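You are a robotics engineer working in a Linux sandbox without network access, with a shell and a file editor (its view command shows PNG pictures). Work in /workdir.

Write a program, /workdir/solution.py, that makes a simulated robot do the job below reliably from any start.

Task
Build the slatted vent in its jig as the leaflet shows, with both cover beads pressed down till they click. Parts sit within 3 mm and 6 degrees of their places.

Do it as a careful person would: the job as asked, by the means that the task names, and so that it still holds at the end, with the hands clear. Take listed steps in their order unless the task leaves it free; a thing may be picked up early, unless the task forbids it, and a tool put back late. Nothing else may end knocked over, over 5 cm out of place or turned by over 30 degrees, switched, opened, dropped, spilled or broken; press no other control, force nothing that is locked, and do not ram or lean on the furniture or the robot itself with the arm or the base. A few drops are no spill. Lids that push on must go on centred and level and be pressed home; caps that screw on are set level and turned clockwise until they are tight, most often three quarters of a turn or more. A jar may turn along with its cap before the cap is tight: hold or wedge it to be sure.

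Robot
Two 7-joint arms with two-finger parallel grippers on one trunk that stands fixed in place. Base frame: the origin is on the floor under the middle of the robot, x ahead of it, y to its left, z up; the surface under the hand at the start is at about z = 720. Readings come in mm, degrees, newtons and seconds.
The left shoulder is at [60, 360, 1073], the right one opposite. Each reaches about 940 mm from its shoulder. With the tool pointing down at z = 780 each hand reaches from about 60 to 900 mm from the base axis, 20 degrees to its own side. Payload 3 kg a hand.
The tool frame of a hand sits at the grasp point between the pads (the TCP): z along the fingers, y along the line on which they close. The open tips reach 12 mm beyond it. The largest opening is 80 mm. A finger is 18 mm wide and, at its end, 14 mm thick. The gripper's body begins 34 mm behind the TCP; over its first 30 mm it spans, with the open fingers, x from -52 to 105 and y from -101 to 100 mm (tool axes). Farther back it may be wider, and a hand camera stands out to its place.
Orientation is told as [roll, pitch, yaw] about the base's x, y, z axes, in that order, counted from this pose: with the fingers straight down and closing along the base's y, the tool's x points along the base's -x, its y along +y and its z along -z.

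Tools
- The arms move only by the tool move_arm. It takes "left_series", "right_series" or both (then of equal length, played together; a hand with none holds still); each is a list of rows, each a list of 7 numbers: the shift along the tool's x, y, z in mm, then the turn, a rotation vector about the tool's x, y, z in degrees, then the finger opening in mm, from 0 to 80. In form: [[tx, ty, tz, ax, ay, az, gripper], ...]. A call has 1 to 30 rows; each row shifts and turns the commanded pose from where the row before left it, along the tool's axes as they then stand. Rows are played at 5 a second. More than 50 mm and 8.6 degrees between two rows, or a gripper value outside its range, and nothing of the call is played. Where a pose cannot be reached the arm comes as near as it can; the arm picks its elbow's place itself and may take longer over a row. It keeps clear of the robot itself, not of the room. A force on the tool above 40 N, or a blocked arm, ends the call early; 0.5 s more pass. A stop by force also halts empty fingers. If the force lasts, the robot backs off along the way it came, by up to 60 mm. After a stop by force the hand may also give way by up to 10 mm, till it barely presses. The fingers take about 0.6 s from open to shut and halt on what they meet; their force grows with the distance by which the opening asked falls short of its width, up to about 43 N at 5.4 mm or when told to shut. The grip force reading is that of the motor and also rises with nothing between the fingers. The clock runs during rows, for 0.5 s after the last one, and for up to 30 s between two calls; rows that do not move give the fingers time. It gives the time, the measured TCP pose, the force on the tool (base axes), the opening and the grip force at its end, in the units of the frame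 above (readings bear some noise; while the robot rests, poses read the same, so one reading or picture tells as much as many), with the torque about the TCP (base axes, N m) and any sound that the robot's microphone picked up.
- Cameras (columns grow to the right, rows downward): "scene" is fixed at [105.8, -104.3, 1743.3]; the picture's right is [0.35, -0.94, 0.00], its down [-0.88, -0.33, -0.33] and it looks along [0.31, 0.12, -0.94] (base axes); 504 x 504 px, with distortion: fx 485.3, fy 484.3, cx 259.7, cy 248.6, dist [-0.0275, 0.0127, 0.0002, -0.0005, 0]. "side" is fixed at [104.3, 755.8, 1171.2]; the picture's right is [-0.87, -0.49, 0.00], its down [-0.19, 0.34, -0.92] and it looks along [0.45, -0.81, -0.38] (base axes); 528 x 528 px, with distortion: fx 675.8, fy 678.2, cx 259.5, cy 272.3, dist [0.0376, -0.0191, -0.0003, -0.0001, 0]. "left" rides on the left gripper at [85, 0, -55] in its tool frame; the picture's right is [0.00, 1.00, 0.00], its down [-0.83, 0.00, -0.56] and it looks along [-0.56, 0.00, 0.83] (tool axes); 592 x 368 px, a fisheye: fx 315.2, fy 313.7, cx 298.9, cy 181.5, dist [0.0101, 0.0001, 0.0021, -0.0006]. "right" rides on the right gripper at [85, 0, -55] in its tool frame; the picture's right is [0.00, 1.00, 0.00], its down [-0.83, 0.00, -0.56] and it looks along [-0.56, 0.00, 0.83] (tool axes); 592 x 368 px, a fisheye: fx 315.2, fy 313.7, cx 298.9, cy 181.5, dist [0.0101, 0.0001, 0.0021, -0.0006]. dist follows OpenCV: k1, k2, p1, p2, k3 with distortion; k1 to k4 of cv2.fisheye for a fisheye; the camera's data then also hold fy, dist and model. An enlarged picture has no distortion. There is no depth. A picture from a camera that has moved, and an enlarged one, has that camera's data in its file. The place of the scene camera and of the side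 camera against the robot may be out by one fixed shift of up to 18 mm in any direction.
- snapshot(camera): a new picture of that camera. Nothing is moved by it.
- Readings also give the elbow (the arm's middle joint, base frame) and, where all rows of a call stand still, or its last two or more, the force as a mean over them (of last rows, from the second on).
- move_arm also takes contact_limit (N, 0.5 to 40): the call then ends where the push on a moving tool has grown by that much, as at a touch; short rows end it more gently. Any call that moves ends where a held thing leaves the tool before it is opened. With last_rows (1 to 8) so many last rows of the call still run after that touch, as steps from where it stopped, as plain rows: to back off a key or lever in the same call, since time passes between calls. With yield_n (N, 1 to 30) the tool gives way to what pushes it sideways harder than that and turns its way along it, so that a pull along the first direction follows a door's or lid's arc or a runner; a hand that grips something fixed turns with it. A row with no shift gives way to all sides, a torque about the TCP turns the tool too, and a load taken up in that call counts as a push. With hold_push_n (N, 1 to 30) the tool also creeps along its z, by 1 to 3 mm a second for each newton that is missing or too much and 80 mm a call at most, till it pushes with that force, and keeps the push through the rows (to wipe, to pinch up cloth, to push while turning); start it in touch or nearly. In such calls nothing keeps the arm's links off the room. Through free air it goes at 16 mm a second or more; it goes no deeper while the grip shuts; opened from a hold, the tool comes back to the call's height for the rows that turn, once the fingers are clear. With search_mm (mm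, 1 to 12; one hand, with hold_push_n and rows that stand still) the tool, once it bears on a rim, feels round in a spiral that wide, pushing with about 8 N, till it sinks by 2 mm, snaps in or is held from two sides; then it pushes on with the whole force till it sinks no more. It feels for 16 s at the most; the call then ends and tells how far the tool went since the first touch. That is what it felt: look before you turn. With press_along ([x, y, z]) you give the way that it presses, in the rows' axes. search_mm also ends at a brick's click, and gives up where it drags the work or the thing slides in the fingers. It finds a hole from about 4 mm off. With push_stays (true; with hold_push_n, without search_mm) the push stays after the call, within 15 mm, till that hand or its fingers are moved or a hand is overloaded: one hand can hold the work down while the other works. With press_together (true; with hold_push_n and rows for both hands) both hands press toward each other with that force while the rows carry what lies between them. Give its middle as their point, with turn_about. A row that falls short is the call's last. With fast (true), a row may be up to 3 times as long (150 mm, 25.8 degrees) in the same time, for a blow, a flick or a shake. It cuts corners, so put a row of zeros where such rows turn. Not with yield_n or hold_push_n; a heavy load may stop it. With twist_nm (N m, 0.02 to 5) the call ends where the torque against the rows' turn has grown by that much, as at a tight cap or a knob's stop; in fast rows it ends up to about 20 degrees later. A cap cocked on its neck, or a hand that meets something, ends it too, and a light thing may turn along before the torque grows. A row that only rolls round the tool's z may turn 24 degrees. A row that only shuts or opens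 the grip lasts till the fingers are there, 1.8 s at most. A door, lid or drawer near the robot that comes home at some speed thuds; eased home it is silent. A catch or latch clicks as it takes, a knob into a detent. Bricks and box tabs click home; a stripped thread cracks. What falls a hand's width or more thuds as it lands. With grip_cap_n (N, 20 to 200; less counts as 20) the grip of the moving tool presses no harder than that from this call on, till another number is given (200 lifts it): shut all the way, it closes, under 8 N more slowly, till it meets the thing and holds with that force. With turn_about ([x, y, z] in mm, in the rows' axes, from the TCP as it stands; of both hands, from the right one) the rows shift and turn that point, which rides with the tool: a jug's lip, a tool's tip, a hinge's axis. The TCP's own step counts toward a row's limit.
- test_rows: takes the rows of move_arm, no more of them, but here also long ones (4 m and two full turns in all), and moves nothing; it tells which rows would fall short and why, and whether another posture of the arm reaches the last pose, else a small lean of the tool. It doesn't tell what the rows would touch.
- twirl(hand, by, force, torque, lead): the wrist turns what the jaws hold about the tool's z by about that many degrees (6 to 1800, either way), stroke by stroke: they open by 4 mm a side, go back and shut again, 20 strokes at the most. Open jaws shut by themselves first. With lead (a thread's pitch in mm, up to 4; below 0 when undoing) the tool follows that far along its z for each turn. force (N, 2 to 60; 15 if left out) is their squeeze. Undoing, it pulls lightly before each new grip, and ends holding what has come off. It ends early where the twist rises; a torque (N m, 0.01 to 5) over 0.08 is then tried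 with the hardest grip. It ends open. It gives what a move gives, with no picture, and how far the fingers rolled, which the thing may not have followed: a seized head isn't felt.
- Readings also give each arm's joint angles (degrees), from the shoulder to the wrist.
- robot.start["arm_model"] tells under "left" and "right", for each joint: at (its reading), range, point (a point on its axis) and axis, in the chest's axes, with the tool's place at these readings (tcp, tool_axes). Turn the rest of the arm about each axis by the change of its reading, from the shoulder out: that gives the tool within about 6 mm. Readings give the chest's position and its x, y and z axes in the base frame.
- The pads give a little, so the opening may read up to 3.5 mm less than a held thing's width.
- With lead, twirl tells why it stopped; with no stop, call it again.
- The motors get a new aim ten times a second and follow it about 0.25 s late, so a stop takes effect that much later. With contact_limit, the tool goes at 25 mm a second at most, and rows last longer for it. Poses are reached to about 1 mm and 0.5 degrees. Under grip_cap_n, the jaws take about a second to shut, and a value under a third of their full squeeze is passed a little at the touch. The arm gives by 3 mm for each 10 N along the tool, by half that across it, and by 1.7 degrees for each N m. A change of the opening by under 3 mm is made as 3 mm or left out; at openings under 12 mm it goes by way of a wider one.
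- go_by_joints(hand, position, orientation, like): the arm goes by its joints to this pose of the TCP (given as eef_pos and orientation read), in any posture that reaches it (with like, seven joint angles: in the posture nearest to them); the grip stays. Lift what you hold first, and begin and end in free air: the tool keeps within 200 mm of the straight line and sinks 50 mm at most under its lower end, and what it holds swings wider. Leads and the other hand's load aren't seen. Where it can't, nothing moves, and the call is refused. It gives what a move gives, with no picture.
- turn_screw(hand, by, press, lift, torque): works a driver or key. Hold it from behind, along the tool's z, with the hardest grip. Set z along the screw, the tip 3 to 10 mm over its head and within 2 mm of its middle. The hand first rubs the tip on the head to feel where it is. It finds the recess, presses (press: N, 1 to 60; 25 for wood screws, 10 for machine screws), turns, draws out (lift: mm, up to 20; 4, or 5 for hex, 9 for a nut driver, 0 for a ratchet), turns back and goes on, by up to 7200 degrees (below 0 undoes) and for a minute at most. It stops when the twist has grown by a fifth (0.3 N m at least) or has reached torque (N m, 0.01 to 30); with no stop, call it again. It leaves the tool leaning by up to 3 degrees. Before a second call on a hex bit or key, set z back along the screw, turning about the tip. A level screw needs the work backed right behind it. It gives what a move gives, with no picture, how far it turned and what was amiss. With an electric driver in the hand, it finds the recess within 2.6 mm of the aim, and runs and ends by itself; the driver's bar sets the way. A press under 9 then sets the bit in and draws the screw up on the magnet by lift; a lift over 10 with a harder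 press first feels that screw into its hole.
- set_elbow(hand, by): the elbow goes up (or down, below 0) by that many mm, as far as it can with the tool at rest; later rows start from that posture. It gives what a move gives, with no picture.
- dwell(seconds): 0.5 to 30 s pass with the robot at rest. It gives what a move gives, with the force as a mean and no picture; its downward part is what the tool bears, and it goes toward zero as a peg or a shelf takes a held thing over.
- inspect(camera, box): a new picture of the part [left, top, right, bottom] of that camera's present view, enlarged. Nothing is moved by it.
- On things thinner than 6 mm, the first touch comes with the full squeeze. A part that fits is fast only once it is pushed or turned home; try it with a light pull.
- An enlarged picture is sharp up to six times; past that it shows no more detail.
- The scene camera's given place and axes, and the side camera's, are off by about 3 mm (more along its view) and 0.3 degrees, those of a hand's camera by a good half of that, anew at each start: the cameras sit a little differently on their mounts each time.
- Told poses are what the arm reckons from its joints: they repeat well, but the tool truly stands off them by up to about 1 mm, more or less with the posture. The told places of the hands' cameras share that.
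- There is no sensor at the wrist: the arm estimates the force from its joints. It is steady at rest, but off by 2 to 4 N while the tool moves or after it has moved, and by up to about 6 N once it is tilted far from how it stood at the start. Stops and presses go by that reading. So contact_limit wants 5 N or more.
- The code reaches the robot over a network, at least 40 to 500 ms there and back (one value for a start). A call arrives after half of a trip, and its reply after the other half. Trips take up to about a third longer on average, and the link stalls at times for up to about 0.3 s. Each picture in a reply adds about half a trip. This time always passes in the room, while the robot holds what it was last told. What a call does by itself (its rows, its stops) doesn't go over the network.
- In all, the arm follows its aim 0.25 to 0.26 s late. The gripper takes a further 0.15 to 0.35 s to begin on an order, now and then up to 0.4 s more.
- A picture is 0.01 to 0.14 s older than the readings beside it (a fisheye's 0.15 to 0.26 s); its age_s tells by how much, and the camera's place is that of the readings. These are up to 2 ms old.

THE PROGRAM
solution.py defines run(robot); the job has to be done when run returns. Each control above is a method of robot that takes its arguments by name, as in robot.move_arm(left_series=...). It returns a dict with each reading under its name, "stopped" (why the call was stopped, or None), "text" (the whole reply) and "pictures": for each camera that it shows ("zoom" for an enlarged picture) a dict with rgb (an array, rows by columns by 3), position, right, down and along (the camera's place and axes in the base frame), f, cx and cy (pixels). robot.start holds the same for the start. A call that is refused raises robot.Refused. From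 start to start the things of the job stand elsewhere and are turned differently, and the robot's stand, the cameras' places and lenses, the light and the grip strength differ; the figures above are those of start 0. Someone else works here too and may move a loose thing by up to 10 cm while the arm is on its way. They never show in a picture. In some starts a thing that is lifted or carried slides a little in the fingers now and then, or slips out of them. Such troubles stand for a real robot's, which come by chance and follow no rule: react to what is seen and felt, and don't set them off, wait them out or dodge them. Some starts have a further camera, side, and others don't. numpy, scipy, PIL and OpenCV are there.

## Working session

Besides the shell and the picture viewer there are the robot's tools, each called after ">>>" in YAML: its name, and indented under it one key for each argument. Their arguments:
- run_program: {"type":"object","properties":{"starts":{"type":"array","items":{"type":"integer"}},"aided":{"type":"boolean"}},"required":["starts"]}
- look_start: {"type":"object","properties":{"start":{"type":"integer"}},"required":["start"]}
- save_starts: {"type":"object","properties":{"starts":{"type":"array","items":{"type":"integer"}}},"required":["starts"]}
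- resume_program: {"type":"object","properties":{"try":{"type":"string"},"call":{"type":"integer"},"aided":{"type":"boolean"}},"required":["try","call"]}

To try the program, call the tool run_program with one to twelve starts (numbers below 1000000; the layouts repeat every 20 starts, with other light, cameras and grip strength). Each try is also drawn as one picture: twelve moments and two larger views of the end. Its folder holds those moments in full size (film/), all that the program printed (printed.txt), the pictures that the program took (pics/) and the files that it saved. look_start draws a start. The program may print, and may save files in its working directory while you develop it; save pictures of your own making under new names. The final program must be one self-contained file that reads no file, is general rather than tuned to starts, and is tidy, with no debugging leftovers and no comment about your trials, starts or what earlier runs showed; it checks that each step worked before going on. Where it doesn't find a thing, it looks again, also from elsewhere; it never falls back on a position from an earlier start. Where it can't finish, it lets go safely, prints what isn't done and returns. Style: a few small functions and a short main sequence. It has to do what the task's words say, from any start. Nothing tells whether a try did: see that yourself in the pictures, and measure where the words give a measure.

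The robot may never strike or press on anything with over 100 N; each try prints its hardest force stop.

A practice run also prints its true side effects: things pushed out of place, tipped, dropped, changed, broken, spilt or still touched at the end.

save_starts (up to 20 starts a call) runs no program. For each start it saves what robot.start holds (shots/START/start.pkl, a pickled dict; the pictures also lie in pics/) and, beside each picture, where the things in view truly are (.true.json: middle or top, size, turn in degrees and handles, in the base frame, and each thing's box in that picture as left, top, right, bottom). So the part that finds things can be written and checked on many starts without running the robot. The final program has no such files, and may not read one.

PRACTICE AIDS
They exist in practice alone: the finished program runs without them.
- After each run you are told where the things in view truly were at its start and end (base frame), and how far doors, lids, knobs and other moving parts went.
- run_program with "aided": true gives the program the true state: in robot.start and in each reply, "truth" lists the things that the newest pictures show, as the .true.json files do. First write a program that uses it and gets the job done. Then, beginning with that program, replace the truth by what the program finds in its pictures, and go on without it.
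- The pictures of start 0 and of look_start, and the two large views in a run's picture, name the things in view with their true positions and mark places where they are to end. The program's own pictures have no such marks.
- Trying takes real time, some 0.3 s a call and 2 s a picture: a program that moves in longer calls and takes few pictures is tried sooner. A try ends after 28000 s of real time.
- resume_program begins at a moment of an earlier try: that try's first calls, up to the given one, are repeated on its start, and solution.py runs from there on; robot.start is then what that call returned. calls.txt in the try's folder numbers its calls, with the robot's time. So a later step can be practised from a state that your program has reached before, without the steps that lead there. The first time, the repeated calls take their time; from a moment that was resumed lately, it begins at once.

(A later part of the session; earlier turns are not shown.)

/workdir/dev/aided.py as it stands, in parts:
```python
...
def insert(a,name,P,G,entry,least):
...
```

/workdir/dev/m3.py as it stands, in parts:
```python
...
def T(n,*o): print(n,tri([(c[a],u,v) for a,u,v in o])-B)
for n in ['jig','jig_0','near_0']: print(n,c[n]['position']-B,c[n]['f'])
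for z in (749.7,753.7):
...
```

>>> run_program:
  starts: [0,1,2,4,5,6]
  aided: true

```text
start 0: the program ran to its end; ended at 334 s after 260 calls; force stops 0; side effects: none; picture: runs/009_start0/film.png
truly, at the start (base frame, mm): far vent stile middle [622.0, 176.0, 759.0], turned -86.0 degrees; dovetailed rail middle [411.0, -359.0, 738.0], turned -58.0 degrees; dovetailed rail middle [367.0, -167.0, 755.0], turned 82.0 degrees; vent slat middle [345.0, 275.0, 754.0], turned 0.0 degrees; vent slat middle [387.0, 275.0, 754.0], turned 0.0 degrees; vent slat middle [429.0, 275.0, 754.0], turned 0.0 degrees; vent slat middle [471.0, 275.0, 754.0], turned 0.0 degrees; vent slat middle [513.0, 275.0, 754.0], turned 0.0 degrees; vent slat middle [555.0, 275.0, 754.0], turned 0.0 degrees; walnut cover bead middle [440.0, -218.0, 753.0], turned 0.0 degrees; walnut cover bead middle [440.0, -265.0, 753.0], turned 0.0 degrees; vent leaflet middle [788.0, 43.0, 853.0], turned -93.0 degrees; folded orange t-shirt middle [470.0, 611.0, 749.0], turned -89.0 degrees; folded orange t-shirt middle [476.0, 603.0, 729.0], turned -91.0 degrees; vent kit board middle [460.0, 40.0, 734.0], turned -90.0 degrees; near vent stile middle [325.0, 40.0, 759.0], turned -90.0 degrees
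truly, at the end (base frame, mm): far vent stile middle [475.0, 40.0, 759.0], turned -90.0 degrees; dovetailed rail middle [400.0, 148.0, 755.0], turned -90.0 degrees; dovetailed rail middle [400.0, -68.0, 755.0], turned 90.0 degrees; vent slat middle [400.0, 25.0, 756.0], turned 90.0 degrees; vent slat middle [400.0, -5.0, 756.0], turned 90.0 degrees; vent slat middle [400.0, -35.0, 756.0], turned 90.0 degrees; vent slat middle [400.0, 115.0, 756.0], turned 90.0 degrees; vent slat middle [400.0, 85.0, 756.0], turned 90.0 degrees; vent slat middle [400.0, 55.0, 756.0], turned 90.0 degrees; walnut cover bead middle [475.0, 40.0, 778.0], turned 90.0 degrees; walnut cover bead middle [325.0, 40.0, 778.0], turned 90.0 degrees; folded orange t-shirt middle [470.0, 611.0, 749.0], turned -89.0 degrees; folded orange t-shirt middle [476.0, 603.0, 729.0], turned -91.0 degrees
   held stile [-0.  0.  0.] yaw -90.0 tilt 0 
   try (0, 0) (4, 0.66) left -0.2 [ 0.5 -0.9  1.7]
   down stile [0. 1. 0.] yaw -90.0 tilt 0 
   held rail [-0. -0. -0.] yaw 90.0 tilt 0 
   try (0, 0) (3, 0.45) left 0.3 [ 0.2 -0.1  2.7]
   down rail [0. 0. 0.] yaw 90.0 tilt 0 
   held rail [-0.  0. -0.] yaw -90.0 tilt 1 
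   try (0, 0) (4, 0.38) left 0.3 [-1.4 -1.4  5.3]
   down rail [0. 0. 0.] yaw -90.0 tilt 1 
   held slat [ 0. -0. -0.] yaw 90.0 tilt 30 
   down slat [ 0.  0. -1.] yaw 90.0 tilt 40 
   held slat [-1. -1.  1.] yaw 90.0 tilt 30 
   down slat [ 0.  0. -1.] yaw 90.0 tilt 40 
   held slat [-0. -0.  0.] yaw 90.0 tilt 29 
   down slat [ 0.  0. -1.] yaw 90.0 tilt 40 
   held slat [ 1. -0.  0.] yaw 90.0 tilt 30 
   down slat [ 0.  0. -1.] yaw 90.0 tilt 40 
   held slat [ 1.  1. -1.] yaw 89.0 tilt 31 
   down slat [ 0.  0. -1.] yaw 90.0 tilt 40 
   held slat [ 0.  0. -0.] yaw 90.0 tilt 29 
   down slat [ 0.  0. -1.] yaw 90.0 tilt 40 
   held bead [-0. -0.  0.] yaw 90.0 tilt 0 
   try (0, 0) (0, 0.15) left 1.2 [-0.8 -0.9  3.7]
   down bead [0. 0. 2.] yaw 90.0 tilt 0 
   TEXT heard: snap ['stopped', 'text', 'time', 'heard', 'stopped in row 13 (right hand)', 'truth', 'pictures']
   press 1.0 [-0.3  1.3  0.8] stopped in row 13 (right hand): the force on the tool changed by as much as was asked; the commanded pose now lies on the row's line, as far along as the tool got
   press 0.7 [-4.6 -5.3 25. ] None
   pressed bead [0. 0. 0.] yaw 90.0 tilt 0 
   held bead [-1. -0.  0.] yaw 90.0 tilt 0 
   try (0, 0) (4, 0.33) left 1.2 [-1.  -0.2  2.3]
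   down bead [0. 0. 2.] yaw 90.0 tilt 0 
   TEXT heard: snap ['stopped', 'text', 'time', 'heard', 'stopped in row 13 (right hand)', 'truth', 'pictures']
   press 0.5 [0.1 0.8 2. ] stopped in row 13 (right hand): the force on the tool changed by as much as was asked; the commanded pose now lies on the row's line, as far along as the tool got
   press 0.6 [0.3 0.9 0.6] stopped in row 12 (right hand): the force on the tool changed by as much as was asked; the commanded pose now lies on the row's line, as far along as the tool got
   pressed bead [0. 0. 0.] yaw 90.0 tilt 0

start 1: the program ran to its end; ended at 375 s after 267 calls; force stops 0; side effects: none; picture: runs/009_start1/film.png
truly, at the start (base frame, mm): far vent stile middle [610.0, -10.0, 759.0], turned -90.0 degrees; dovetailed rail middle [453.0, -233.0, 755.0], turned -91.0 degrees; dovetailed rail middle [490.0, -411.0, 738.0], turned 89.0 degrees; vent slat middle [395.0, 225.0, 754.0], turned 0.0 degrees; vent slat middle [437.0, 225.0, 754.0], turned 0.0 degrees; vent slat middle [479.0, 225.0, 754.0], turned 0.0 degrees; vent slat middle [521.0, 225.0, 754.0], turned 0.0 degrees; vent slat middle [563.0, 225.0, 754.0], turned 0.0 degrees; vent slat middle [605.0, 225.0, 754.0], turned 0.0 degrees; walnut cover bead middle [490.0, -268.0, 753.0], turned 0.0 degrees; walnut cover bead middle [490.0, -315.0, 753.0], turned 0.0 degrees; vent kit board middle [510.0, -10.0, 734.0], turned -90.0 degrees; near vent stile middle [375.0, -10.0, 759.0], turned -90.0 degrees; vent leaflet middle [827.0, 57.0, 853.0], turned -92.0 degrees
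truly, at the end (base frame, mm): far vent stile middle [525.0, -10.0, 759.0], turned -90.0 degrees; dovetailed rail middle [451.0, -118.0, 755.0], turned -90.0 degrees; dovetailed rail middle [450.0, 98.0, 755.0], turned 90.0 degrees; vent slat middle [450.0, -25.0, 756.0], turned 90.0 degrees; vent slat middle [450.0, -55.0, 756.0], turned 90.0 degrees; vent slat middle [451.0, -85.0, 756.0], turned 90.0 degrees; vent slat middle [450.0, 65.0, 756.0], turned 90.0 degrees; vent slat middle [450.0, 35.0, 756.0], turned 90.0 degrees; vent slat middle [451.0, 5.0, 756.0], turned 90.0 degrees; walnut cover bead middle [525.0, -10.0, 778.0], turned 90.0 degrees; walnut cover bead middle [375.0, -10.0, 778.0], turned 90.0 degrees; folded orange t-shirt middle [520.0, 561.0, 749.0], turned -89.0 degrees; folded orange t-shirt middle [526.0, 553.0, 729.0], turned -91.0 degrees
   held stile [0. 0. 0.] yaw -90.0 tilt 0 
   try (0, 0) (4, 0.6) left 6.1 [-1.1 -0.6  1.1]
   try (0, 0.6) (0, 0.49) left 6.3 [ 1.2 -0.3 -1.4]
   try (0, -0.6) (0, 0.42) left 5.8 [-0.6 -0.1  1.5]
   try (0.7, 0) (1, 0.48) left 5.7 [-1.3  0.5  0.5]
   try (-0.7, 0) (0, 0.33) left 0.7 [0.7 1.4 3.1]
   down stile [1. 0. 1.] yaw -90.0 tilt 0 
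   held rail [-0. -0.  1.] yaw -90.0 tilt 0 
   try (0, 0) (2, 0.42) left 0.3 [-2.2  0.   5.4]
   down rail [0. 0. 0.] yaw -90.0 tilt 0 
   held rail [-0.  0. -0.] yaw 90.0 tilt 1 
   try (0, 0) (0, 0.43) left 0.6 [ 0.8 -0.2  2.2]
   down rail [0. 0. 0.] yaw 90.0 tilt 1 
   held slat [-0.  0.  0.] yaw 90.0 tilt 29 
   down slat [-1.  0. -1.] yaw 90.0 tilt 40 
   held slat [-0.  0. -1.] yaw 89.0 tilt 29 
   down slat [ 0.  0. -1.] yaw 90.0 tilt 40 
   held slat [ 0. -0. -1.] yaw 90.0 tilt 31 
   down slat [ 0.  0. -1.] yaw 90.0 tilt 40 
   held slat [ 0.  0. -0.] yaw 90.0 tilt 31 
   down slat [ 0.  0. -1.] yaw 90.0 tilt 40 
   held slat [-0.  0.  0.] yaw 90.0 tilt 31 
   down slat [ 0.  0. -1.] yaw 90.0 tilt 40 
   held slat [ 0.  1. -0.] yaw 90.0 tilt 31 
   down slat [ 1.  0. -1.] yaw 90.0 tilt 40 
   held bead [-0. -0. -0.] yaw 90.0 tilt 1 
   try (0, 0) (4, 0.81) left 1.3 [-1.   0.5  3.2]
   down bead [0. 1. 2.] yaw 90.0 tilt 0 
   TEXT heard: snap ['stopped', 'text', 'time', 'heard', 'stopped in row 13 (right hand)', 'truth', 'pictures']
   press 0.1 [-0.2 -0.4  3.8] stopped in row 13 (right hand): the force on the tool changed by as much as was asked; the commanded pose now lies on the row's line, as far along as the tool got
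   press -0.1 [-5.2 -6.2 26.8] None
   pressed bead [0. 0. 0.] yaw 90.0 tilt 0 
   held bead [ 1. -1. -0.] yaw 90.0 tilt 0 
   try (0, 0) (4, 0.61) left 1.3 [-0.9 -0.7  1.3]
   down bead [0. 0. 2.] yaw 90.0 tilt 0 
   TEXT heard: snap ['stopped', 'text', 'time', 'heard', 'stopped in row 12 (right hand)', 'truth', 'pictures']
   press 0.2 [0.2 0.3 1.5] stopped in row 12 (right hand): the force on the tool changed by as much as was asked; the commanded pose now lies on the row's line, as far along as the tool got
   press 0.2 [-0.4 -0.2  3.6] stopped in row 12 (right hand): the force on the tool changed by as much as was asked; the commanded pose now lies on the row's line, as far along as the tool got
   pressed bead [0. 0. 0.] yaw 90.0 tilt 0

start 2: the program ran to its end; ended at 317 s after 256 calls; force stops 0; side effects: none; picture: runs/009_start2/film.png
truly, at the start (base frame, mm): far vent stile middle [665.0, 157.0, 759.0], turned 91.0 degrees; dovetailed rail middle [427.0, -100.0, 755.0], turned -90.0 degrees; dovetailed rail middle [593.0, -100.0, 755.0], turned -90.0 degrees; vent slat middle [395.0, 325.0, 754.0], turned 0.0 degrees; vent slat middle [437.0, 325.0, 754.0], turned 0.0 degrees; vent slat middle [479.0, 325.0, 754.0], turned 0.0 degrees; vent slat middle [521.0, 325.0, 754.0], turned 0.0 degrees; vent slat middle [563.0, 325.0, 754.0], turned 0.0 degrees; vent slat middle [605.0, 325.0, 754.0], turned 0.0 degrees; walnut cover bead middle [490.0, -168.0, 753.0], turned 0.0 degrees; walnut cover bead middle [490.0, -215.0, 753.0], turned 0.0 degrees; vent leaflet middle [819.0, 135.0, 853.0], turned -93.0 degrees; vent kit board middle [510.0, 90.0, 734.0], turned -90.0 degrees; buffing cloth middle [848.0, -314.0, 739.0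], its own corners [[828.0, -162.0, 729.0], [837.0, -324.0, 721.0], [896.0, -422.0, 721.0], [774.0, -286.0, 721.0]], 27% lying open; near vent stile middle [375.0, 90.0, 759.0], turned -90.0 degrees; folded orange t-shirt middle [520.0, 661.0, 749.0], turned -89.0 degrees
truly, at the end (base frame, mm): far vent stile middle [526.0, 90.0, 759.0], turned -90.0 degrees; dovetailed rail middle [450.0, -18.0, 755.0], turned -90.0 degrees; dovetailed rail middle [451.0, 198.0, 755.0], turned -90.0 degrees; vent slat middle [451.0, 75.0, 756.0], turned 90.0 degrees; vent slat middle [450.0, 45.0, 756.0], turned 90.0 degrees; vent slat middle [451.0, 15.0, 756.0], turned 90.0 degrees; vent slat middle [450.0, 165.0, 756.0], turned 90.0 degrees; vent slat middle [450.0, 135.0, 756.0], turned 90.0 degrees; vent slat middle [451.0, 105.0, 756.0], turned 90.0 degrees; walnut cover bead middle [526.0, 90.0, 778.0], turned 90.0 degrees; walnut cover bead middle [375.0, 90.0, 778.0], turned 90.0 degrees; folded orange t-shirt middle [520.0, 661.0, 749.0], turned -89.0 degrees; folded orange t-shirt middle [526.0, 653.0, 729.0], turned -91.0 degrees
truly, parts that move: first castor wheel turns from 0 (shut) to 360 (open) degrees: 0 at the start, 0 to 0 on the way, 0 at the end
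   held stile [-0.  0. -0.] yaw -90.0 tilt 0 
   try (0, 0) (1, 0.33) left -0.0 [0.6 2.1 0.8]
   down stile [0. 0. 0.] yaw -90.0 tilt 0 
   held rail [ 0. -0. -0.] yaw -90.0 tilt 0 
   try (0, 0) (0, 0.41) left 0.3 [ 0.  -0.1  2.1]
   down rail [0. 0. 0.] yaw -90.0 tilt 0 
   held rail [-0. -0. -1.] yaw -90.0 tilt 0 
   try (0, 0) (4, 0.84) left 0.4 [-1.1 -1.9  3. ]
   down rail [1. 0. 0.] yaw -90.0 tilt 0 
   held slat [1. 0. 0.] yaw 90.0 tilt 29 
   down slat [ 1.  0. -1.] yaw 90.0 tilt 40 
   held slat [-0. -0. -1.] yaw 90.0 tilt 30 
   down slat [ 0.  0. -1.] yaw 90.0 tilt 40 
   held slat [ 1. -0. -0.] yaw 90.0 tilt 29 
   down slat [ 1.  0. -1.] yaw 90.0 tilt 40 
   held slat [-0. -0.  0.] yaw 90.0 tilt 29 
   down slat [ 0.  0. -1.] yaw 90.0 tilt 40 
   held slat [1. 0. 1.] yaw 90.0 tilt 31 
   down slat [ 0.  0. -1.] yaw 90.0 tilt 40 
   held slat [0. 1. 0.] yaw 89.0 tilt 31 
   down slat [ 1.  0. -1.] yaw 90.0 tilt 40 
   held bead [ 1.  0. -0.] yaw 90.0 tilt 0 
   try (0, 0) (1, 0.42) left 1.3 [ 0.7 -0.2 -0.3]
   down bead [0. 0. 2.] yaw 90.0 tilt 0 
   TEXT heard: snap ['stopped', 'text', 'time', 'heard', 'stopped in row 12 (right hand)', 'truth', 'pictures']
   press 0.3 [-1.7 -1.4  2.2] stopped in row 12 (right hand): the force on the tool changed by as much as was asked; the commanded pose now lies on the row's line, as far along as the tool got
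   press 0.3 [-8.  -9.2 22.9] None
   pressed bead [1. 0. 0.] yaw 90.0 tilt 0 
   held bead [ 0.  0. -0.] yaw 90.0 tilt 1 
   try (0, 0) (4, 0.69) left 1.1 [-0.5 -0.2  3.7]
   down bead [0. 0. 2.] yaw 90.0 tilt 0 
   TEXT heard: snap ['stopped', 'text', 'time', 'heard', 'stopped in row 13 (right hand)', 'truth', 'pictures']
   press 0.4 [-1.  -0.8  2.3] stopped in row 13 (right hand): the force on the tool changed by as much as was asked; the commanded pose now lies on the row's line, as far along as the tool got
   press 0.3 [-0.5 -1.8  2.6] stopped in row 12 (right hand): the force on the tool changed by as much as was asked; the commanded pose now lies on the row's line, as far along as the tool got
   pressed bead [0. 0. 0.] yaw 90.0 tilt 0

start 4: the program ran to its end; ended at 298 s after 264 calls; force stops 0; side effects: none; picture: runs/009_start4/film.png
truly, at the start (base frame, mm): far vent stile middle [610.0, 40.0, 759.0], turned -90.0 degrees; dovetailed rail middle [427.0, -150.0, 755.0], turned -90.0 degrees; dovetailed rail middle [593.0, -150.0, 755.0], turned -90.0 degrees; vent slat middle [395.0, 275.0, 754.0], turned 0.0 degrees; vent slat middle [437.0, 275.0, 754.0], turned 0.0 degrees; vent slat middle [479.0, 275.0, 754.0], turned 0.0 degrees; vent slat middle [521.0, 275.0, 754.0], turned 0.0 degrees; vent slat middle [563.0, 275.0, 754.0], turned 0.0 degrees; vent slat middle [605.0, 275.0, 754.0], turned 0.0 degrees; walnut cover bead middle [490.0, -218.0, 753.0], turned 0.0 degrees; walnut cover bead middle [490.0, -265.0, 753.0], turned 0.0 degrees; vent leaflet middle [824.0, 45.0, 853.0], turned -94.0 degrees; folded orange t-shirt middle [520.0, 611.0, 749.0], turned -89.0 degrees; buffing cloth middle [848.0,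 -364.0, 739.0], its own corners [[828.0, -212.0, 729.0], [837.0, -374.0, 721.0], [895.0, -473.0, 721.0], [774.0, -336.0, 721.0]], 27% lying open; folded orange t-shirt middle [526.0, 603.0, 729.0], turned -91.0 degrees; vent kit board middle [510.0, 40.0, 734.0], turned -90.0 degrees
truly, at the end (base frame, mm): far vent stile middle [525.0, 40.0, 759.0], turned -90.0 degrees; dovetailed rail middle [450.0, -68.0, 755.0], turned -90.0 degrees; dovetailed rail middle [451.0, 148.0, 755.0], turned -90.0 degrees; vent slat middle [451.0, 25.0, 756.0], turned 90.0 degrees; vent slat middle [451.0, -5.0, 756.0], turned 90.0 degrees; vent slat middle [451.0, -35.0, 756.0], turned 90.0 degrees; vent slat middle [451.0, 115.0, 756.0], turned 90.0 degrees; vent slat middle [451.0, 85.0, 756.0], turned 90.0 degrees; vent slat middle [451.0, 55.0, 756.0], turned 90.0 degrees; walnut cover bead middle [525.0, 40.0, 778.0], turned 90.0 degrees; walnut cover bead middle [375.0, 40.0, 778.0], turned 90.0 degrees; folded orange t-shirt middle [520.0, 611.0, 749.0], turned -89.0 degrees; folded orange t-shirt middle [526.0, 603.0, 729.0], turned -91.0 degrees
   held stile [ 0. -0. -0.] yaw -90.0 tilt 0 
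   try (0, 0) (0, 0.47) left 0.1 [0.3 0.8 2.6]
   down stile [ 0. -1.  0.] yaw -90.0 tilt 0 
   held rail [0. 0. 0.] yaw -90.0 tilt 0 
   try (0, 0) (4, 0.76) left 0.3 [ 0.3 -1.   2.2]
   down rail [1. 0. 0.] yaw -90.0 tilt 0 
   held rail [ 0. -0.  1.] yaw -90.0 tilt 1 
   try (0, 0) (3, 0.42) left 0.2 [ 0.4 -1.1  3.9]
   down rail [1. 1. 0.] yaw -90.0 tilt 0 
   held slat [1. 1. 0.] yaw 90.0 tilt 31 
   down slat [ 1.  0. -1.] yaw 90.0 tilt 40 
   held slat [0. 1. 0.] yaw 90.0 tilt 29 
   down slat [ 1.  0. -1.] yaw 90.0 tilt 40 
   held slat [ 1.  1. -0.] yaw 90.0 tilt 31 
   down slat [ 1.  0. -1.] yaw 90.0 tilt 40 
   held slat [-0.  0. -1.] yaw 90.0 tilt 29 
   down slat [ 1.  0. -1.] yaw 90.0 tilt 40 
   held slat [ 0.  0. -0.] yaw 90.0 tilt 30 
   down slat [ 1.  0. -1.] yaw 90.0 tilt 40 
   held slat [ 1.  1. -0.] yaw 90.0 tilt 31 
   down slat [ 1.  0. -1.] yaw 90.0 tilt 40 
   held bead [ 0. -1. -0.] yaw 90.0 tilt 0 
   try (0, 0) (4, 0.8) left 1.3 [ 0.  -0.8  5.2]
   down bead [1. 0. 2.] yaw 90.0 tilt 0 
   TEXT heard: snap ['stopped', 'text', 'time', 'heard', 'stopped in row 13 (right hand)', 'truth', 'pictures']
   press 0.6 [ 0.4 -0.5  3.5] stopped in row 13 (right hand): the force on the tool changed by as much as was asked; the commanded pose now lies on the row's line, as far along as the tool got
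   press 0.5 [-5.1 -8.1 25.1] None
   pressed bead [0. 0. 0.] yaw 90.0 tilt 0 
   held bead [-0.  0.  0.] yaw 90.0 tilt 1 
   try (0, 0) (4, 0.77) left 1.3 [-1.2 -1.   1.3]
   down bead [1. 0. 2.] yaw 90.0 tilt 0 
   TEXT heard: snap ['stopped', 'text', 'time', 'heard', 'stopped in row 13 (right hand)', 'truth', 'pictures']
   press 0.5 [-2.4 -0.1  2.2] stopped in row 13 (right hand): the force on the tool changed by as much as was asked; the commanded pose now lies on the row's line, as far along as the tool got
   press 0.6 [ 0.4 -1.1  4.6] stopped in row 13 (right hand): the force on the tool changed by as much as was asked; the commanded pose now lies on the row's line, as far along as the tool got
   pressed bead [0. 0. 0.] yaw 90.0 tilt 0

start 5: the program ran to its end; ended at 275 s after 249 calls; force stops 0; side effects: none; picture: runs/009_start5/film.png
truly, at the start (base frame, mm): far vent stile middle [710.0, -10.0, 759.0], turned -90.0 degrees; dovetailed rail middle [497.0, -217.0, 755.0], turned 95.0 degrees; dovetailed rail middle [693.0, -200.0, 755.0], turned -90.0 degrees; vent slat middle [495.0, 225.0, 754.0], turned 0.0 degrees; vent slat middle [537.0, 225.0, 754.0], turned 0.0 degrees; vent slat middle [579.0, 225.0, 754.0], turned 0.0 degrees; vent slat middle [621.0, 225.0, 754.0], turned 0.0 degrees; vent slat middle [663.0, 225.0, 754.0], turned 0.0 degrees; vent slat middle [705.0, 225.0, 754.0], turned 0.0 degrees; walnut cover bead middle [590.0, -268.0, 753.0], turned 0.0 degrees; walnut cover bead middle [590.0, -315.0, 753.0], turned 0.0 degrees; near vent stile middle [475.0, -10.0, 759.0], turned -90.0 degrees; vent kit board middle [610.0, -10.0, 734.0], turned -90.0 degrees
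truly, at the end (base frame, mm): far vent stile middle [626.0, -11.0, 759.0], turned -90.0 degrees; dovetailed rail middle [550.0, 98.0, 755.0], turned 90.0 degrees; dovetailed rail middle [550.0, -118.0, 755.0], turned -90.0 degrees; vent slat middle [550.0, -26.0, 756.0], turned 90.0 degrees; vent slat middle [550.0, -56.0, 756.0], turned 90.0 degrees; vent slat middle [551.0, -86.0, 756.0], turned 90.0 degrees; vent slat middle [550.0, 64.0, 756.0], turned 90.0 degrees; vent slat middle [550.0, 34.0, 756.0], turned 90.0 degrees; vent slat middle [551.0, 4.0, 756.0], turned 90.0 degrees; walnut cover bead middle [626.0, -11.0, 778.0], turned 90.0 degrees; walnut cover bead middle [475.0, -10.0, 778.0], turned 90.0 degrees; folded orange t-shirt middle [620.0, 561.0, 749.0], turned -89.0 degrees; folded orange t-shirt middle [626.0, 553.0, 729.0], turned -91.0 degrees
   held stile [ 0. -0. -1.] yaw -90.0 tilt 0 
   try (0, 0) (0, 0.49) left -0.0 [-1.4 -0.7  3.7]
   down stile [1. 0. 0.] yaw -90.0 tilt 0 
   held rail [0. 0. 1.] yaw -90.0 tilt 0 
   try (0, 0) (0, 0.26) left 0.3 [-0.6 -1.1  3.7]
   down rail [1. 0. 0.] yaw -90.0 tilt 1 
   held rail [-0. -0.  1.] yaw 90.0 tilt 0 
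   try (0, 0) (0, 0.5) left 0.2 [0.7 0.3 3.2]
   down rail [ 0. -1.  0.] yaw 90.0 tilt 0 
   held slat [ 1. -0.  0.] yaw 90.0 tilt 29 
   down slat [ 0. -1. -1.] yaw 90.0 tilt 40 
   held slat [ 0. -1.  0.] yaw 90.0 tilt 29 
   down slat [ 0. -1. -1.] yaw 90.0 tilt 40 
   held slat [ 0.  0. -0.] yaw 90.0 tilt 31 
   down slat [ 1. -1. -1.] yaw 90.0 tilt 40 
   held slat [0. 0. 0.] yaw 90.0 tilt 29 
   down slat [-1. -1. -1.] yaw 90.0 tilt 40 
   held slat [0. 1. 0.] yaw 90.0 tilt 31 
   down slat [ 0.  0. -1.] yaw 90.0 tilt 40 
   held slat [1. 1. 1.] yaw 90.0 tilt 31 
   down slat [ 1.  0. -1.] yaw 90.0 tilt 40 
   held bead [ 0. -0.  1.] yaw 90.0 tilt 0 
   try (0, 0) (4, 0.7) left 1.1 [ 0.6 -0.7  3.4]
   down bead [ 1. -1.  2.] yaw 90.0 tilt 0 
   TEXT heard: snap ['stopped', 'text', 'time', 'heard', 'truth', 'pictures']
   press 0.5 [-8.2 -3.5 26.1] None
   press 0.3 [-5.2 -5.  20.9] None
   pressed bead [ 1. -1.  0.] yaw 90.0 tilt 0 
   held bead [ 0. -1.  1.] yaw 90.0 tilt 0 
   try (0, 0) (2, 0.29) left 1.3 [-0.1 -0.1  0.9]
   down bead [ 0. -1.  2.] yaw 90.0 tilt 0 
   TEXT heard: snap ['stopped', 'text', 'time', 'heard', 'stopped in row 12 (right hand)', 'truth', 'pictures']
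   press 0.6 [-0.1 -0.4  3.6] stopped in row 12 (right hand): the force on the tool changed by as much as was asked; the commanded pose now lies on the row's line, as far along as the tool got
   press 0.3 [-5.5 -5.6 25.4] None
   pressed bead [0. 0. 0.] yaw 90.0 tilt 0

start 6: the program ran to its end; ended at 290 s after 264 calls; force stops 0; side effects: none; picture: runs/009_start6/film.png
truly, at the start (base frame, mm): far vent stile middle [560.0, -10.0, 759.0], turned -90.0 degrees; dovetailed rail middle [336.0, -197.0, 755.0], turned -111.0 degrees; dovetailed rail middle [543.0, -200.0, 755.0], turned -90.0 degrees; vent slat middle [345.0, 225.0, 754.0], turned 0.0 degrees; vent slat middle [387.0, 225.0, 754.0], turned 0.0 degrees; vent slat middle [429.0, 225.0, 754.0], turned 0.0 degrees; vent slat middle [471.0, 225.0, 754.0], turned 0.0 degrees; vent slat middle [513.0, 225.0, 754.0], turned 0.0 degrees; vent slat middle [555.0, 225.0, 754.0], turned 0.0 degrees; walnut cover bead middle [440.0, -268.0, 753.0], turned 0.0 degrees; walnut cover bead middle [440.0, -315.0, 753.0], turned 0.0 degrees; vent kit board middle [460.0, -10.0, 734.0], turned -90.0 degrees; near vent stile middle [325.0, -10.0, 759.0], turned -90.0 degrees; vent leaflet middle [783.0, 79.0, 853.0], turned -94.0 degrees; folded orange t-shirt middle [470.0, 561.0, 749.0], turned -89.0 degrees; orange t-shirt middle [774.0, 569.0, 763.0], its own corners (two of the hem, then the upper outer ends) [[684.0, 545.0, 723.0], [780.0, 580.0, 722.0], [687.0, 459.0, 729.0], [707.0, 626.0, 721.0]], the middle of its top edge [877.0, 538.0, 722.0], 12% lying open
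truly, at the end (base frame, mm): far vent stile middle [475.0, -10.0, 759.0], turned -90.0 degrees; dovetailed rail middle [400.0, -118.0, 755.0], turned -90.0 degrees; dovetailed rail middle [400.0, 98.0, 755.0], turned -90.0 degrees; vent slat middle [399.0, -25.0, 756.0], turned 90.0 degrees; vent slat middle [399.0, -55.0, 756.0], turned 90.0 degrees; vent slat middle [400.0, -85.0, 756.0], turned 90.0 degrees; vent slat middle [399.0, 65.0, 756.0], turned 90.0 degrees; vent slat middle [400.0, 35.0, 756.0], turned 90.0 degrees; vent slat middle [400.0, 5.0, 756.0], turned 90.0 degrees; walnut cover bead middle [475.0, -10.0, 778.0], turned 90.0 degrees; walnut cover bead middle [325.0, -10.0, 778.0], turned 90.0 degrees; folded orange t-shirt middle [470.0, 561.0, 749.0], turned -89.0 degrees; folded orange t-shirt middle [476.0, 553.0, 729.0], turned -91.0 degrees
   held stile [-0. -0. -0.] yaw -90.0 tilt 1 
   try (0, 0) (0, 0.41) left 2.7 [-0.6  0.6  1. ]
   try (0, 0.6) (4, 0.56) left 6.6 [-0.8 -0.1  3.5]
   try (0, -0.6) (0, 0.42) left 0.8 [-0.1  0.  -2.2]
   down stile [0. 0. 1.] yaw -90.0 tilt 0 
   held rail [0. 1. 1.] yaw -90.0 tilt 0 
   try (0, 0) (4, 0.64) left 0.5 [1.7 1.4 0.5]
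   down rail [0. 0. 0.] yaw -90.0 tilt 0 
   held rail [-0. -0.  0.] yaw -90.0 tilt 0 
   try (0, 0) (0, 0.43) left 0.2 [-0.5 -2.8  2.1]
   down rail [0. 0. 0.] yaw -90.0 tilt 0 
   held slat [-0.  0. -1.] yaw 90.0 tilt 30 
   down slat [ 0.  0. -1.] yaw 90.0 tilt 40 
   held slat [-1. -0. -1.] yaw 90.0 tilt 31 
   down slat [ 0.  0. -1.] yaw 90.0 tilt 40 
   held slat [-0.  0. -0.] yaw 89.0 tilt 29 
   down slat [ 0.  0. -1.] yaw 90.0 tilt 40 
   held slat [-1. -0.  0.] yaw 90.0 tilt 31 
   down slat [-1.  0. -1.] yaw 90.0 tilt 40 
   held slat [-0. -0.  0.] yaw 90.0 tilt 31 
   down slat [ 0.  0. -1.] yaw 90.0 tilt 40 
   held slat [ 0.  0. -0.] yaw 90.0 tilt 30 
   down slat [ 0.  0. -1.] yaw 90.0 tilt 40 
   held bead [-1.  0.  0.] yaw 90.0 tilt 0 
   try (0, 0) (4, 0.9) left 1.6 [-0.7  1.4 -0.1]
   down bead [-1.  0.  2.] yaw 90.0 tilt 0 
   TEXT heard: snap ['stopped', 'text', 'time', 'heard', 'stopped in row 12 (right hand)', 'truth', 'pictures']
   press 0.7 [-0.3 -0.1  2. ] stopped in row 12 (right hand): the force on the tool changed by as much as was asked; the commanded pose now lies on the row's line, as far along as the tool got
   press 1.0 [-1.  -1.6  2.1] stopped in row 12 (right hand): the force on the tool changed by as much as was asked; the commanded pose now lies on the row's line, as far along as the tool got
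   pressed bead [0. 0. 0.] yaw 90.0 tilt 0 
   held bead [-1.  1. -0.] yaw 90.0 tilt 0 
   try (0, 0) (4, 0.47) left 1.4 [-2.1 -0.4  1.6]
   down bead [-1.  1.  2.] yaw 90.0 tilt 0 
   TEXT heard: snap ['stopped', 'text', 'time', 'heard', 'stopped in row 12 (right hand)', 'truth', 'pictures']
   press 1.1 [ 0.4 -1.  -1.2] stopped in row 12 (right hand): the force on the tool changed by as much as was asked; the commanded pose now lies on the row's line, as far along as the tool got
   press 1.0 [-2.9 -1.2  0.4] stopped in row 12 (right hand): the force on the tool changed by as much as was asked; the commanded pose now lies on the row's line, as far along as the tool got
   pressed bead [0. 0. 0.] yaw 90.0 tilt 0
```

```bash
cd /workdir; ls runs/009_start0 | tr '\n' ' '; cat > dev/data.py <<'E'
import pickle,glob,cv2,numpy as np
def load(f):
    d=pickle.load(open(f,'rb'))
    for p in d['pics']: p['rgb']=np.ascontiguousarray(cv2.imdecode(p['rgb'],1)[:,:,::-1])
    return d
def grid(ims,cols,size,out='/workdir/dev/v.png'):
    ims=[cv2.resize(i,(size,size*i.shape[0]//i.shape[1]),interpolation=cv2.INTER_AREA) for i in ims]
    h=max(i.shape[0] for i in ims); W=np.zeros((h*((len(ims)+cols-1)//cols),size*cols,3),np.uint8)
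    for k,i in enumerate(ims): W[k//cols*h:k//cols*h+i.shape[0],k%cols*size:(k%cols+1)*size]=i
    cv2.imwrite(out,W[:,:,::-1])
E
python3 - <<'E'
import sys; sys.path.insert(0,'/workdir/dev')
from data import *
ims=[]
for s in (0,1,5):
    for pat,k in [('held_stile',0),('held_rail',1),('held_slat',5),('held_bead',1),('hover_rail',1)]:
        ims.append(load(sorted(glob.glob(f'/workdir/runs/009_start{s}/d*{pat}.pkl'))[k])['pics'][1]['rgb'])
grid(ims,5,370)
E
```

```text
calls.txt d001_survey.pkl d002_hover_stile.pkl d003_grip_stile.pkl d004_held_stile.pkl d005_down_stile.pkl d006_survey.pkl d007_hover_rail.pkl d008_grip_rail.pkl d009_held_rail.pkl d010_down_rail.pkl d011_survey.pkl d012_hover_rail.pkl d013_grip_rail.pkl d014_held_rail.pkl d015_down_rail.pkl d016_hover_slat.pkl d017_grip_slat.pkl d018_held_slat.pkl d019_down_slat.pkl d020_hover_slat.pkl d021_grip_slat.pkl d022_held_slat.pkl d023_down_slat.pkl d024_hover_slat.pkl d025_grip_slat.pkl d026_held_slat.pkl d027_down_slat.pkl d028_hover_slat.pkl d029_grip_slat.pkl d030_held_slat.pkl d031_down_slat.pkl d032_hover_slat.pkl d033_grip_slat.pkl d034_held_slat.pkl d035_down_slat.pkl d036_hover_slat.pkl d037_grip_slat.pkl d038_held_slat.pkl d039_down_slat.pkl d040_survey.pkl d041_hover_bead.pkl d042_grip_bead.pkl d043_held_bead.pkl d044_down_bead.pkl d045_pressed_bead.pkl d046_hover_bead.pkl d047_grip_bead.pkl d048_held_bead.pkl d049_down_bead.pkl d050_pressed_bead.pkl d051_survey.pkl film film.png pics printed.txt scene.pkl solution.py 
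```

View /workdir/dev/v.png

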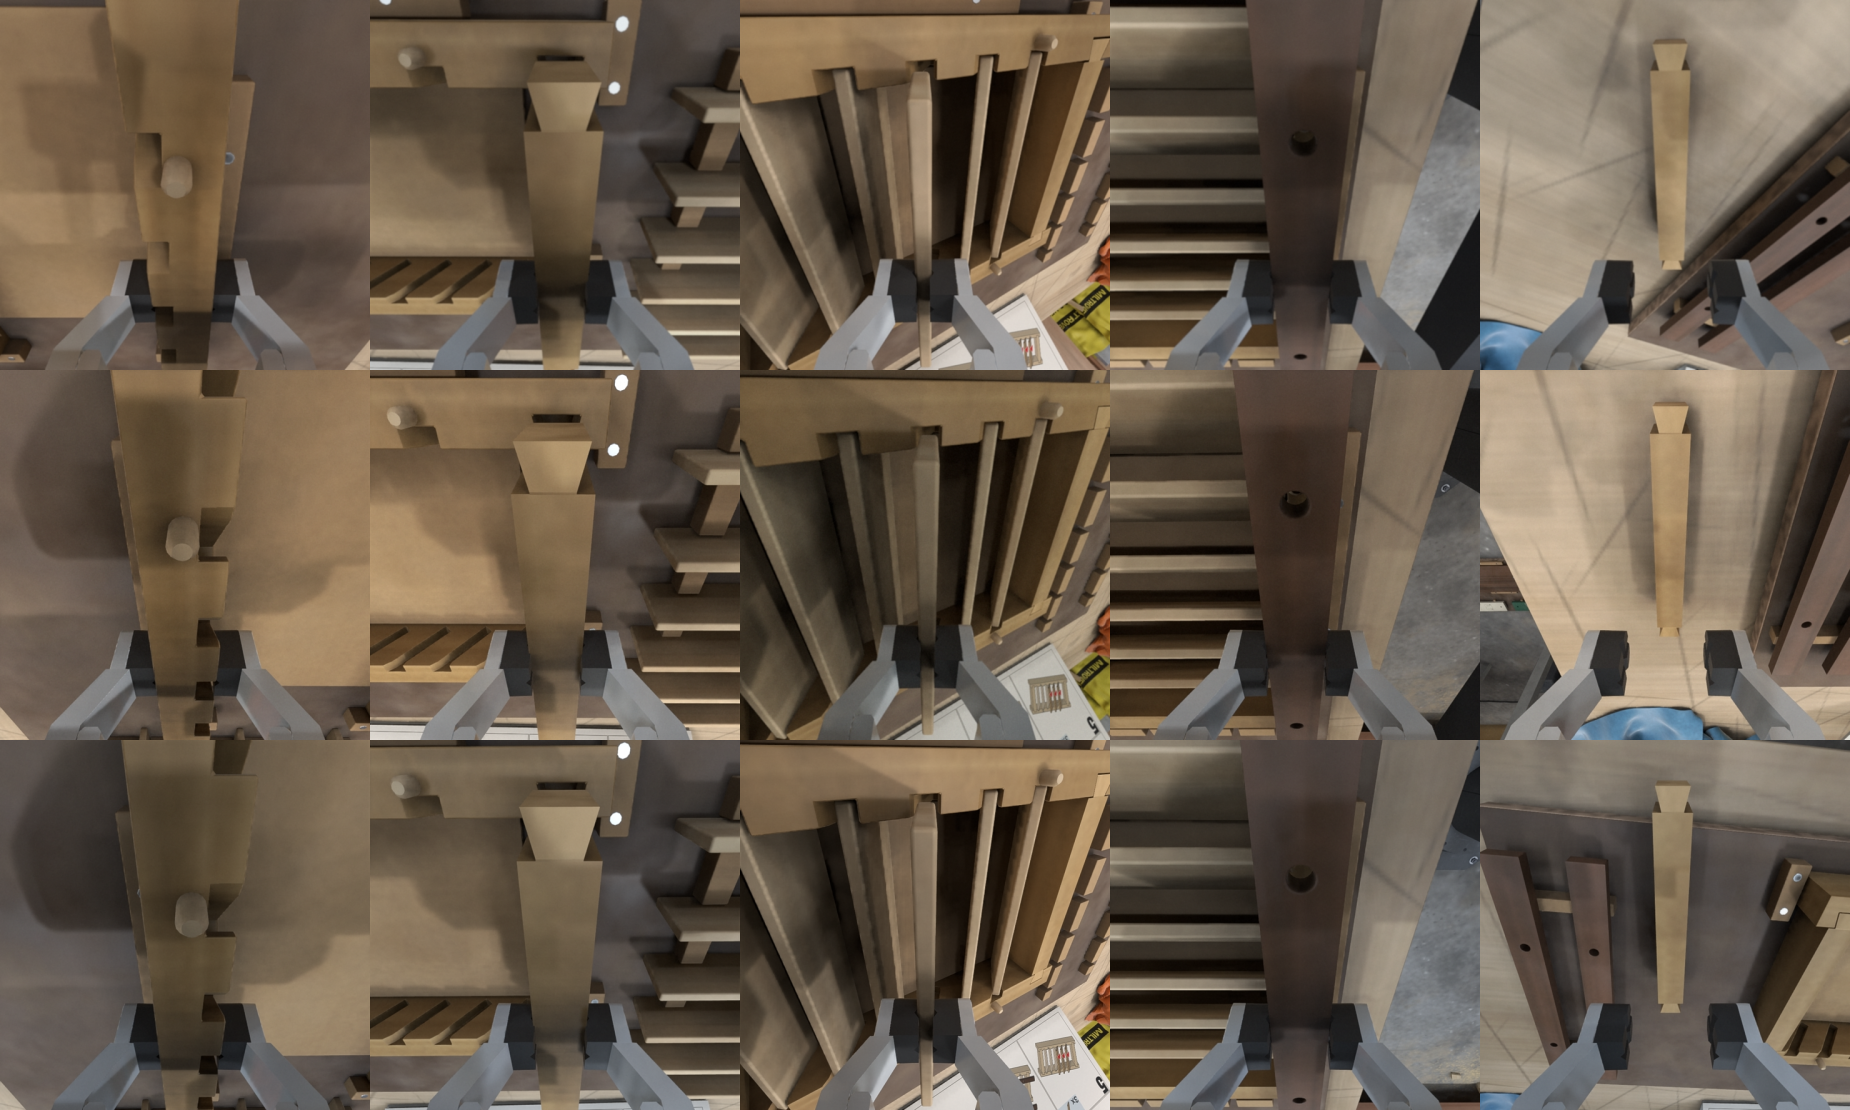

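```bash
cd /workdir; cat > dev/vis.py <<'E'
import cv2
import numpy as np
from numpy.linalg import inv, norm
from scipy.spatial.transform import Rotation

def pose(at=(0, 0, 0), rpy=(0, 0, 0)):
    T = np.eye(4)
    T[:3, :3] = Rotation.from_euler("xyz", rpy, degrees=True).as_matrix()
    T[:3, 3] = at
    return T
def apply(T, points):
    return np.asarray(points, float) @ T[:3, :3].T + T[:3, 3]
def turn_of(T):
    return Rotation.from_matrix(T[:3, :3]).as_rotvec(degrees=True)
DOWN = pose(rpy=(0, 180, 0))

def outline(corners, z=0.0, closed=True, longest=4.0):
    corners = np.array([(*c, z)[:3] for c in corners], float)
    pieces = []
    for a, b in zip(corners, np.roll(corners, -1, 0) if closed else corners[1:]):
        cuts = np.linspace(a, b, int(np.ceil(norm(b - a) / longest)) + 1)
        pieces += zip(cuts, cuts[1:])
    return np.array(pieces)
def oblong(x0, x1, y0, y1, z=0.0, longest=4.0):
    return outline([(x0, y0), (x1, y0), (x1, y1), (x0, y1)], z, True, longest)
def ring(x, y, radius, z=0.0):
    angles = np.arange(8) * np.pi / 4
    return outline(zip(x + 1.04*radius * np.cos(angles), y + 1.04*radius * np.sin(angles)), z)
SLOTS = np.arange(6) * 30 - 88.6
def stile_edges():
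    socket = lambda x: [(x + 5.6, 10), (x + 7.9, -0.5), (x - 7.9, -0.5), (x - 5.6, 10)]
    mouth = lambda x: [(x + 6.3, 10), (x + 6.3, 3), (x - 6.3, 3.5), (x - 6.3, 10)]
    rim = [(-125, 10), (-125, -10), (125, -10), (125, 10)] + socket(108)
    rim += [c for x in SLOTS[::-1] for c in mouth(x)] + socket(-108)
    return np.vstack([outline(rim), ring(-60, 0, 1.9, 8), ring(60, 0, 1.9, 8)])
def rail_edges():
    end = np.array([(64.5, -9), (64.5, -5), (75, -7.5), (75, 7.5), (64.5, 5), (64.5, 9)])
    return outline(np.vstack([end, -end]))
STILE=stile_edges(); RAIL=rail_edges(); SLAT=oblong(-71.5,71.5,-3,3)
BEAD=np.vstack([oblong(-125,125,-11,11),ring(-60,0,3.6),ring(60,0,3.6)])
FAR=pose((75,0,36),(0,0,90)); NEAR=pose((-75,0,36),(0,0,90))
NEAR_STILE=apply(NEAR,STILE*[1,-1,1])
FENCE=np.vstack([oblong(85.6,98.6,-70,70,12),ring(92,-42,2.5,12.3),ring(92,42,2.5,12.3)]+[np.vstack([oblong(52.4,91.6,s*126,s*138.6,12),ring(60,s*132.3,2.5,12.3),ring(84,s*132.3,2.5,12.3)]) for s in(-1,1)])
PLATE=oblong(-64,64,-89.5,89.5,4)
JIG=np.vstack([NEAR_STILE,FENCE,PLATE])

def project(pic, points):
    local = (points - pic["position"]) @ np.array([pic["right"], pic["down"], pic["along"]]).T
    return local[..., :2] / np.maximum(local[..., 2:], 1.0) * pic["f"] + [pic["cx"], pic["cy"]]
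def tones(pic):
    if 'tones' not in pic: pic['tones']=cv2.GaussianBlur(np.log(pic["rgb"].astype(np.float32) + 25), (0, 0), 0.8)
    return pic['tones']
def sample(image, uv):
    return cv2.remap(image, uv.astype(np.float32), None, cv2.INTER_LINEAR, borderMode=cv2.BORDER_REPLICATE)
def hand_solids(T, width):
    w=width/2
    boxes=[((-30,-102,-100),(20,102,-34))]
    for s in(-1,1):
        for (y0,y1,z0,z1) in ((-0.5,16,-8,13),(8,22,-16,-7),(11,28,-36,-15)):
            boxes.append(((-11,s*(w+y0),z0),(11,s*(w+y1),z1)))
    return [(T,np.array(a,float),np.array(b,float)) for a,b in boxes]
def in_view(pic, points, solids):
    uv = project(pic, points)
    seen = ((uv > 4) & (uv < np.array(pic["rgb"].shape[1::-1]) - 5)).all(-1)
    for T, corner, opposite in solids:
        eye = apply(inv(T), pic["position"])
        ray = apply(inv(T), points) - eye + 1e-9
        a, b = (corner - eye) / ray, (opposite - eye) / ray
        seen &= np.minimum(a, b).max(-1) > np.minimum(np.maximum(a, b).min(-1), 0.995)
    return seen
def edges_near(pic, ends, reach):
    along = ends[:, 1] - ends[:, 0]
    normal = along[:, ::-1] * [1, -1] / (norm(along, axis=1, keepdims=True)+1e-9)
    offsets = np.arange(-reach, reach + 0.1, 0.5)
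    spots = ends[:, None, 0] + along[:, None] * np.linspace(0.1, 0.9, 7)[:, None]
    uv = spots[:, :, None] + normal[:, None, None] * offsets[:, None]
    profile = sample(tones(pic), uv.reshape(-1, len(offsets), 2)).reshape(len(ends), 7, -1, 3).mean(1)
    slope = norm(profile[:, 3:] - profile[:, :-3], axis=2) / 1.5
    before, here, after = slope[:, :-2], slope[:, 1:-1], slope[:, 2:]
    peak = (here > before) & (here >= after)
    where = offsets[1:-4] + 0.75 + 0.25 * (before - after) / np.minimum(before - 2 * here + after, -1e-9)
    return normal, np.where(peak, where, 0), peak * here ** 2 / (here ** 2 + G0 ** 2)
G0=0.02
def fit(pic, model, T, slack, solids=(), blurs=(2.0, 1.0, 0.5, 0.25), dbg=None):
    slack = np.array(slack, float)
    shift = np.zeros(6)
    place = lambda s: T @ pose(s[:3], s[3:])
    for blur in blurs:
        middles = apply(place(shift), model.mean(1))
        seen = in_view(pic, middles, solids)
        if seen.sum() < 8:
            return T, 0.0
        pieces = model[seen]
        ends = project(pic, apply(place(shift), pieces))
        spread = np.maximum(blur * pic["f"] / norm(middles[seen] - pic["position"], axis=1), 0.8)[:, None]
        normal, where, strength = edges_near(pic, ends, np.ceil(3 * spread.max()) + 2)
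        across = lambda s: ((project(pic, apply(place(s), pieces)) - ends).mean(1) * normal).sum(1)
        J = np.stack([(across(shift + 0.01 * e) - across(shift)) / 0.01 for e in np.eye(6)], 1) / spread
        for _ in range(6):
            miss = (where - across(shift)[:, None]) / spread
            match = strength * np.exp(-miss ** 2 / 2)
            share = match / (match.sum(1, keepdims=True) + 0.15)
            shift += np.linalg.solve(J.T * share.sum(1) @ J + np.diag(slack ** -2),
                                     J.T @ (share * miss).sum(1) - shift / slack ** 2)
    run = np.abs(pieces[:, 1] - pieces[:, 0])
    middle = pieces.mean(1)-model.mean((0,1))
    side = np.where(run[:, 0] > 5 * run[:, 1], middle[:, 1] > 0, 2 + (middle[:, 0] > 0))
    sup=match.max(1)
    if dbg is not None: dbg.update(pieces=pieces,ends=ends,sup=sup,side=side,res=(share*miss*spread).sum(1)/(share.sum(1)+1e-9),normal=normal,seen=seen,mm=norm(middles[seen] - pic["position"], axis=1)/pic['f'])
    return place(shift), np.array([sup[side == s].mean() if (side==s).any() else np.nan for s in range(4)])
def draw(pic,dbgs,k=2):
    im=cv2.resize(pic['rgb'],None,fx=k,fy=k,interpolation=cv2.INTER_CUBIC)
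    for d in dbgs:
        for e,s in zip(d.get('ends',[]),d.get('sup',[])):
            m=(e.mean(0)+.5)*k-.5; cv2.circle(im,tuple(np.round(m*16).astype(int)),24,(0,255,0) if s>.4 else (255,0,0),-1,cv2.LINE_AA,4)
    return im
def vec(T): return np.r_[T[:3,3],turn_of(T)]
E
cat > dev/t1.py <<'E'
import sys; sys.path.insert(0,'/workdir/dev')
from data import *; from vis import *
np.set_printoptions(precision=2,suppress=True,linewidth=200)
BO={0:(460,40),1:(510,-10),2:(510,90),4:(510,40),5:(610,-10),6:(460,-10)}
ims=[]
for s,b in BO.items():
    F=pose((b[0]-60,b[1],737))
    for f in sorted(glob.glob(f'/workdir/runs/009_start{s}/d*survey.pkl'))[:2]:
        d=load(f); p=d['pics'][1]; g={}
        sol=hand_solids(d['T'],d['w'])+[(F@NEAR,np.array([-125,-10,-36.]),np.array([125,10,0.]))]
        if 'd001' not in f: sol+=[(F@FAR,np.array([-125,-10,-36.]),np.array([125,10,0.]))]
        T,q=fit(p,JIG,F,[3,3,3,.5,.5,.5],sol,dbg=g)
        print(s,d['hand'],vec(inv(F)@T),q)
        if s in(0,) : ims.append(draw(p,[g])[:700])
grid(ims,2,900)
E
python3 dev/t1.py
```

```text
0 left [ 1.07 -1.02  0.08  0.05 -0.03  0.22] [0.94 0.91 0.84 0.9 ]
0 right [ 0.62  0.41  1.86 -0.04  0.05 -0.03] [0.92 0.88 0.82 0.95]
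1 right [-3.69 -1.46  2.81 -0.07  0.4   0.1 ] [0.96 0.94 0.82 0.9 ]
1 right [-3.65 -1.3   2.9  -0.1   0.52  0.12] [0.92 0.95 0.84 0.92]
2 left [ 0.79  0.18 -0.22 -0.14 -0.02  0.1 ] [0.92 0.9  0.82 0.91]
2 right [ 0.21  1.88 -1.83  0.23  0.06  0.13] [0.95 0.94 0.8  0.95]
4 left [ 0.1  -0.58 -0.59 -0.08  0.09 -0.04] [0.96 0.91 0.82 0.89]
4 right [-0.89  0.74  1.17  0.09  0.17  0.04] [0.95 0.93 0.87 0.92]
5 right [-1.05  1.03  4.55 -0.   -0.05 -0.04] [0.95 0.93 0.83 0.91]
5 right [-1.91  0.87  4.51 -0.13  0.21  0.18] [0.94 0.91 0.82 0.91]
6 right [ 0.21  0.36  0.29  0.19 -0.24  0.13] [0.95 0.94 0.85 0.88]
6 right [ 0.58 -0.12  1.07  0.01 -0.06  0.22] [0.94 0.93 0.86 0.9 ]
```

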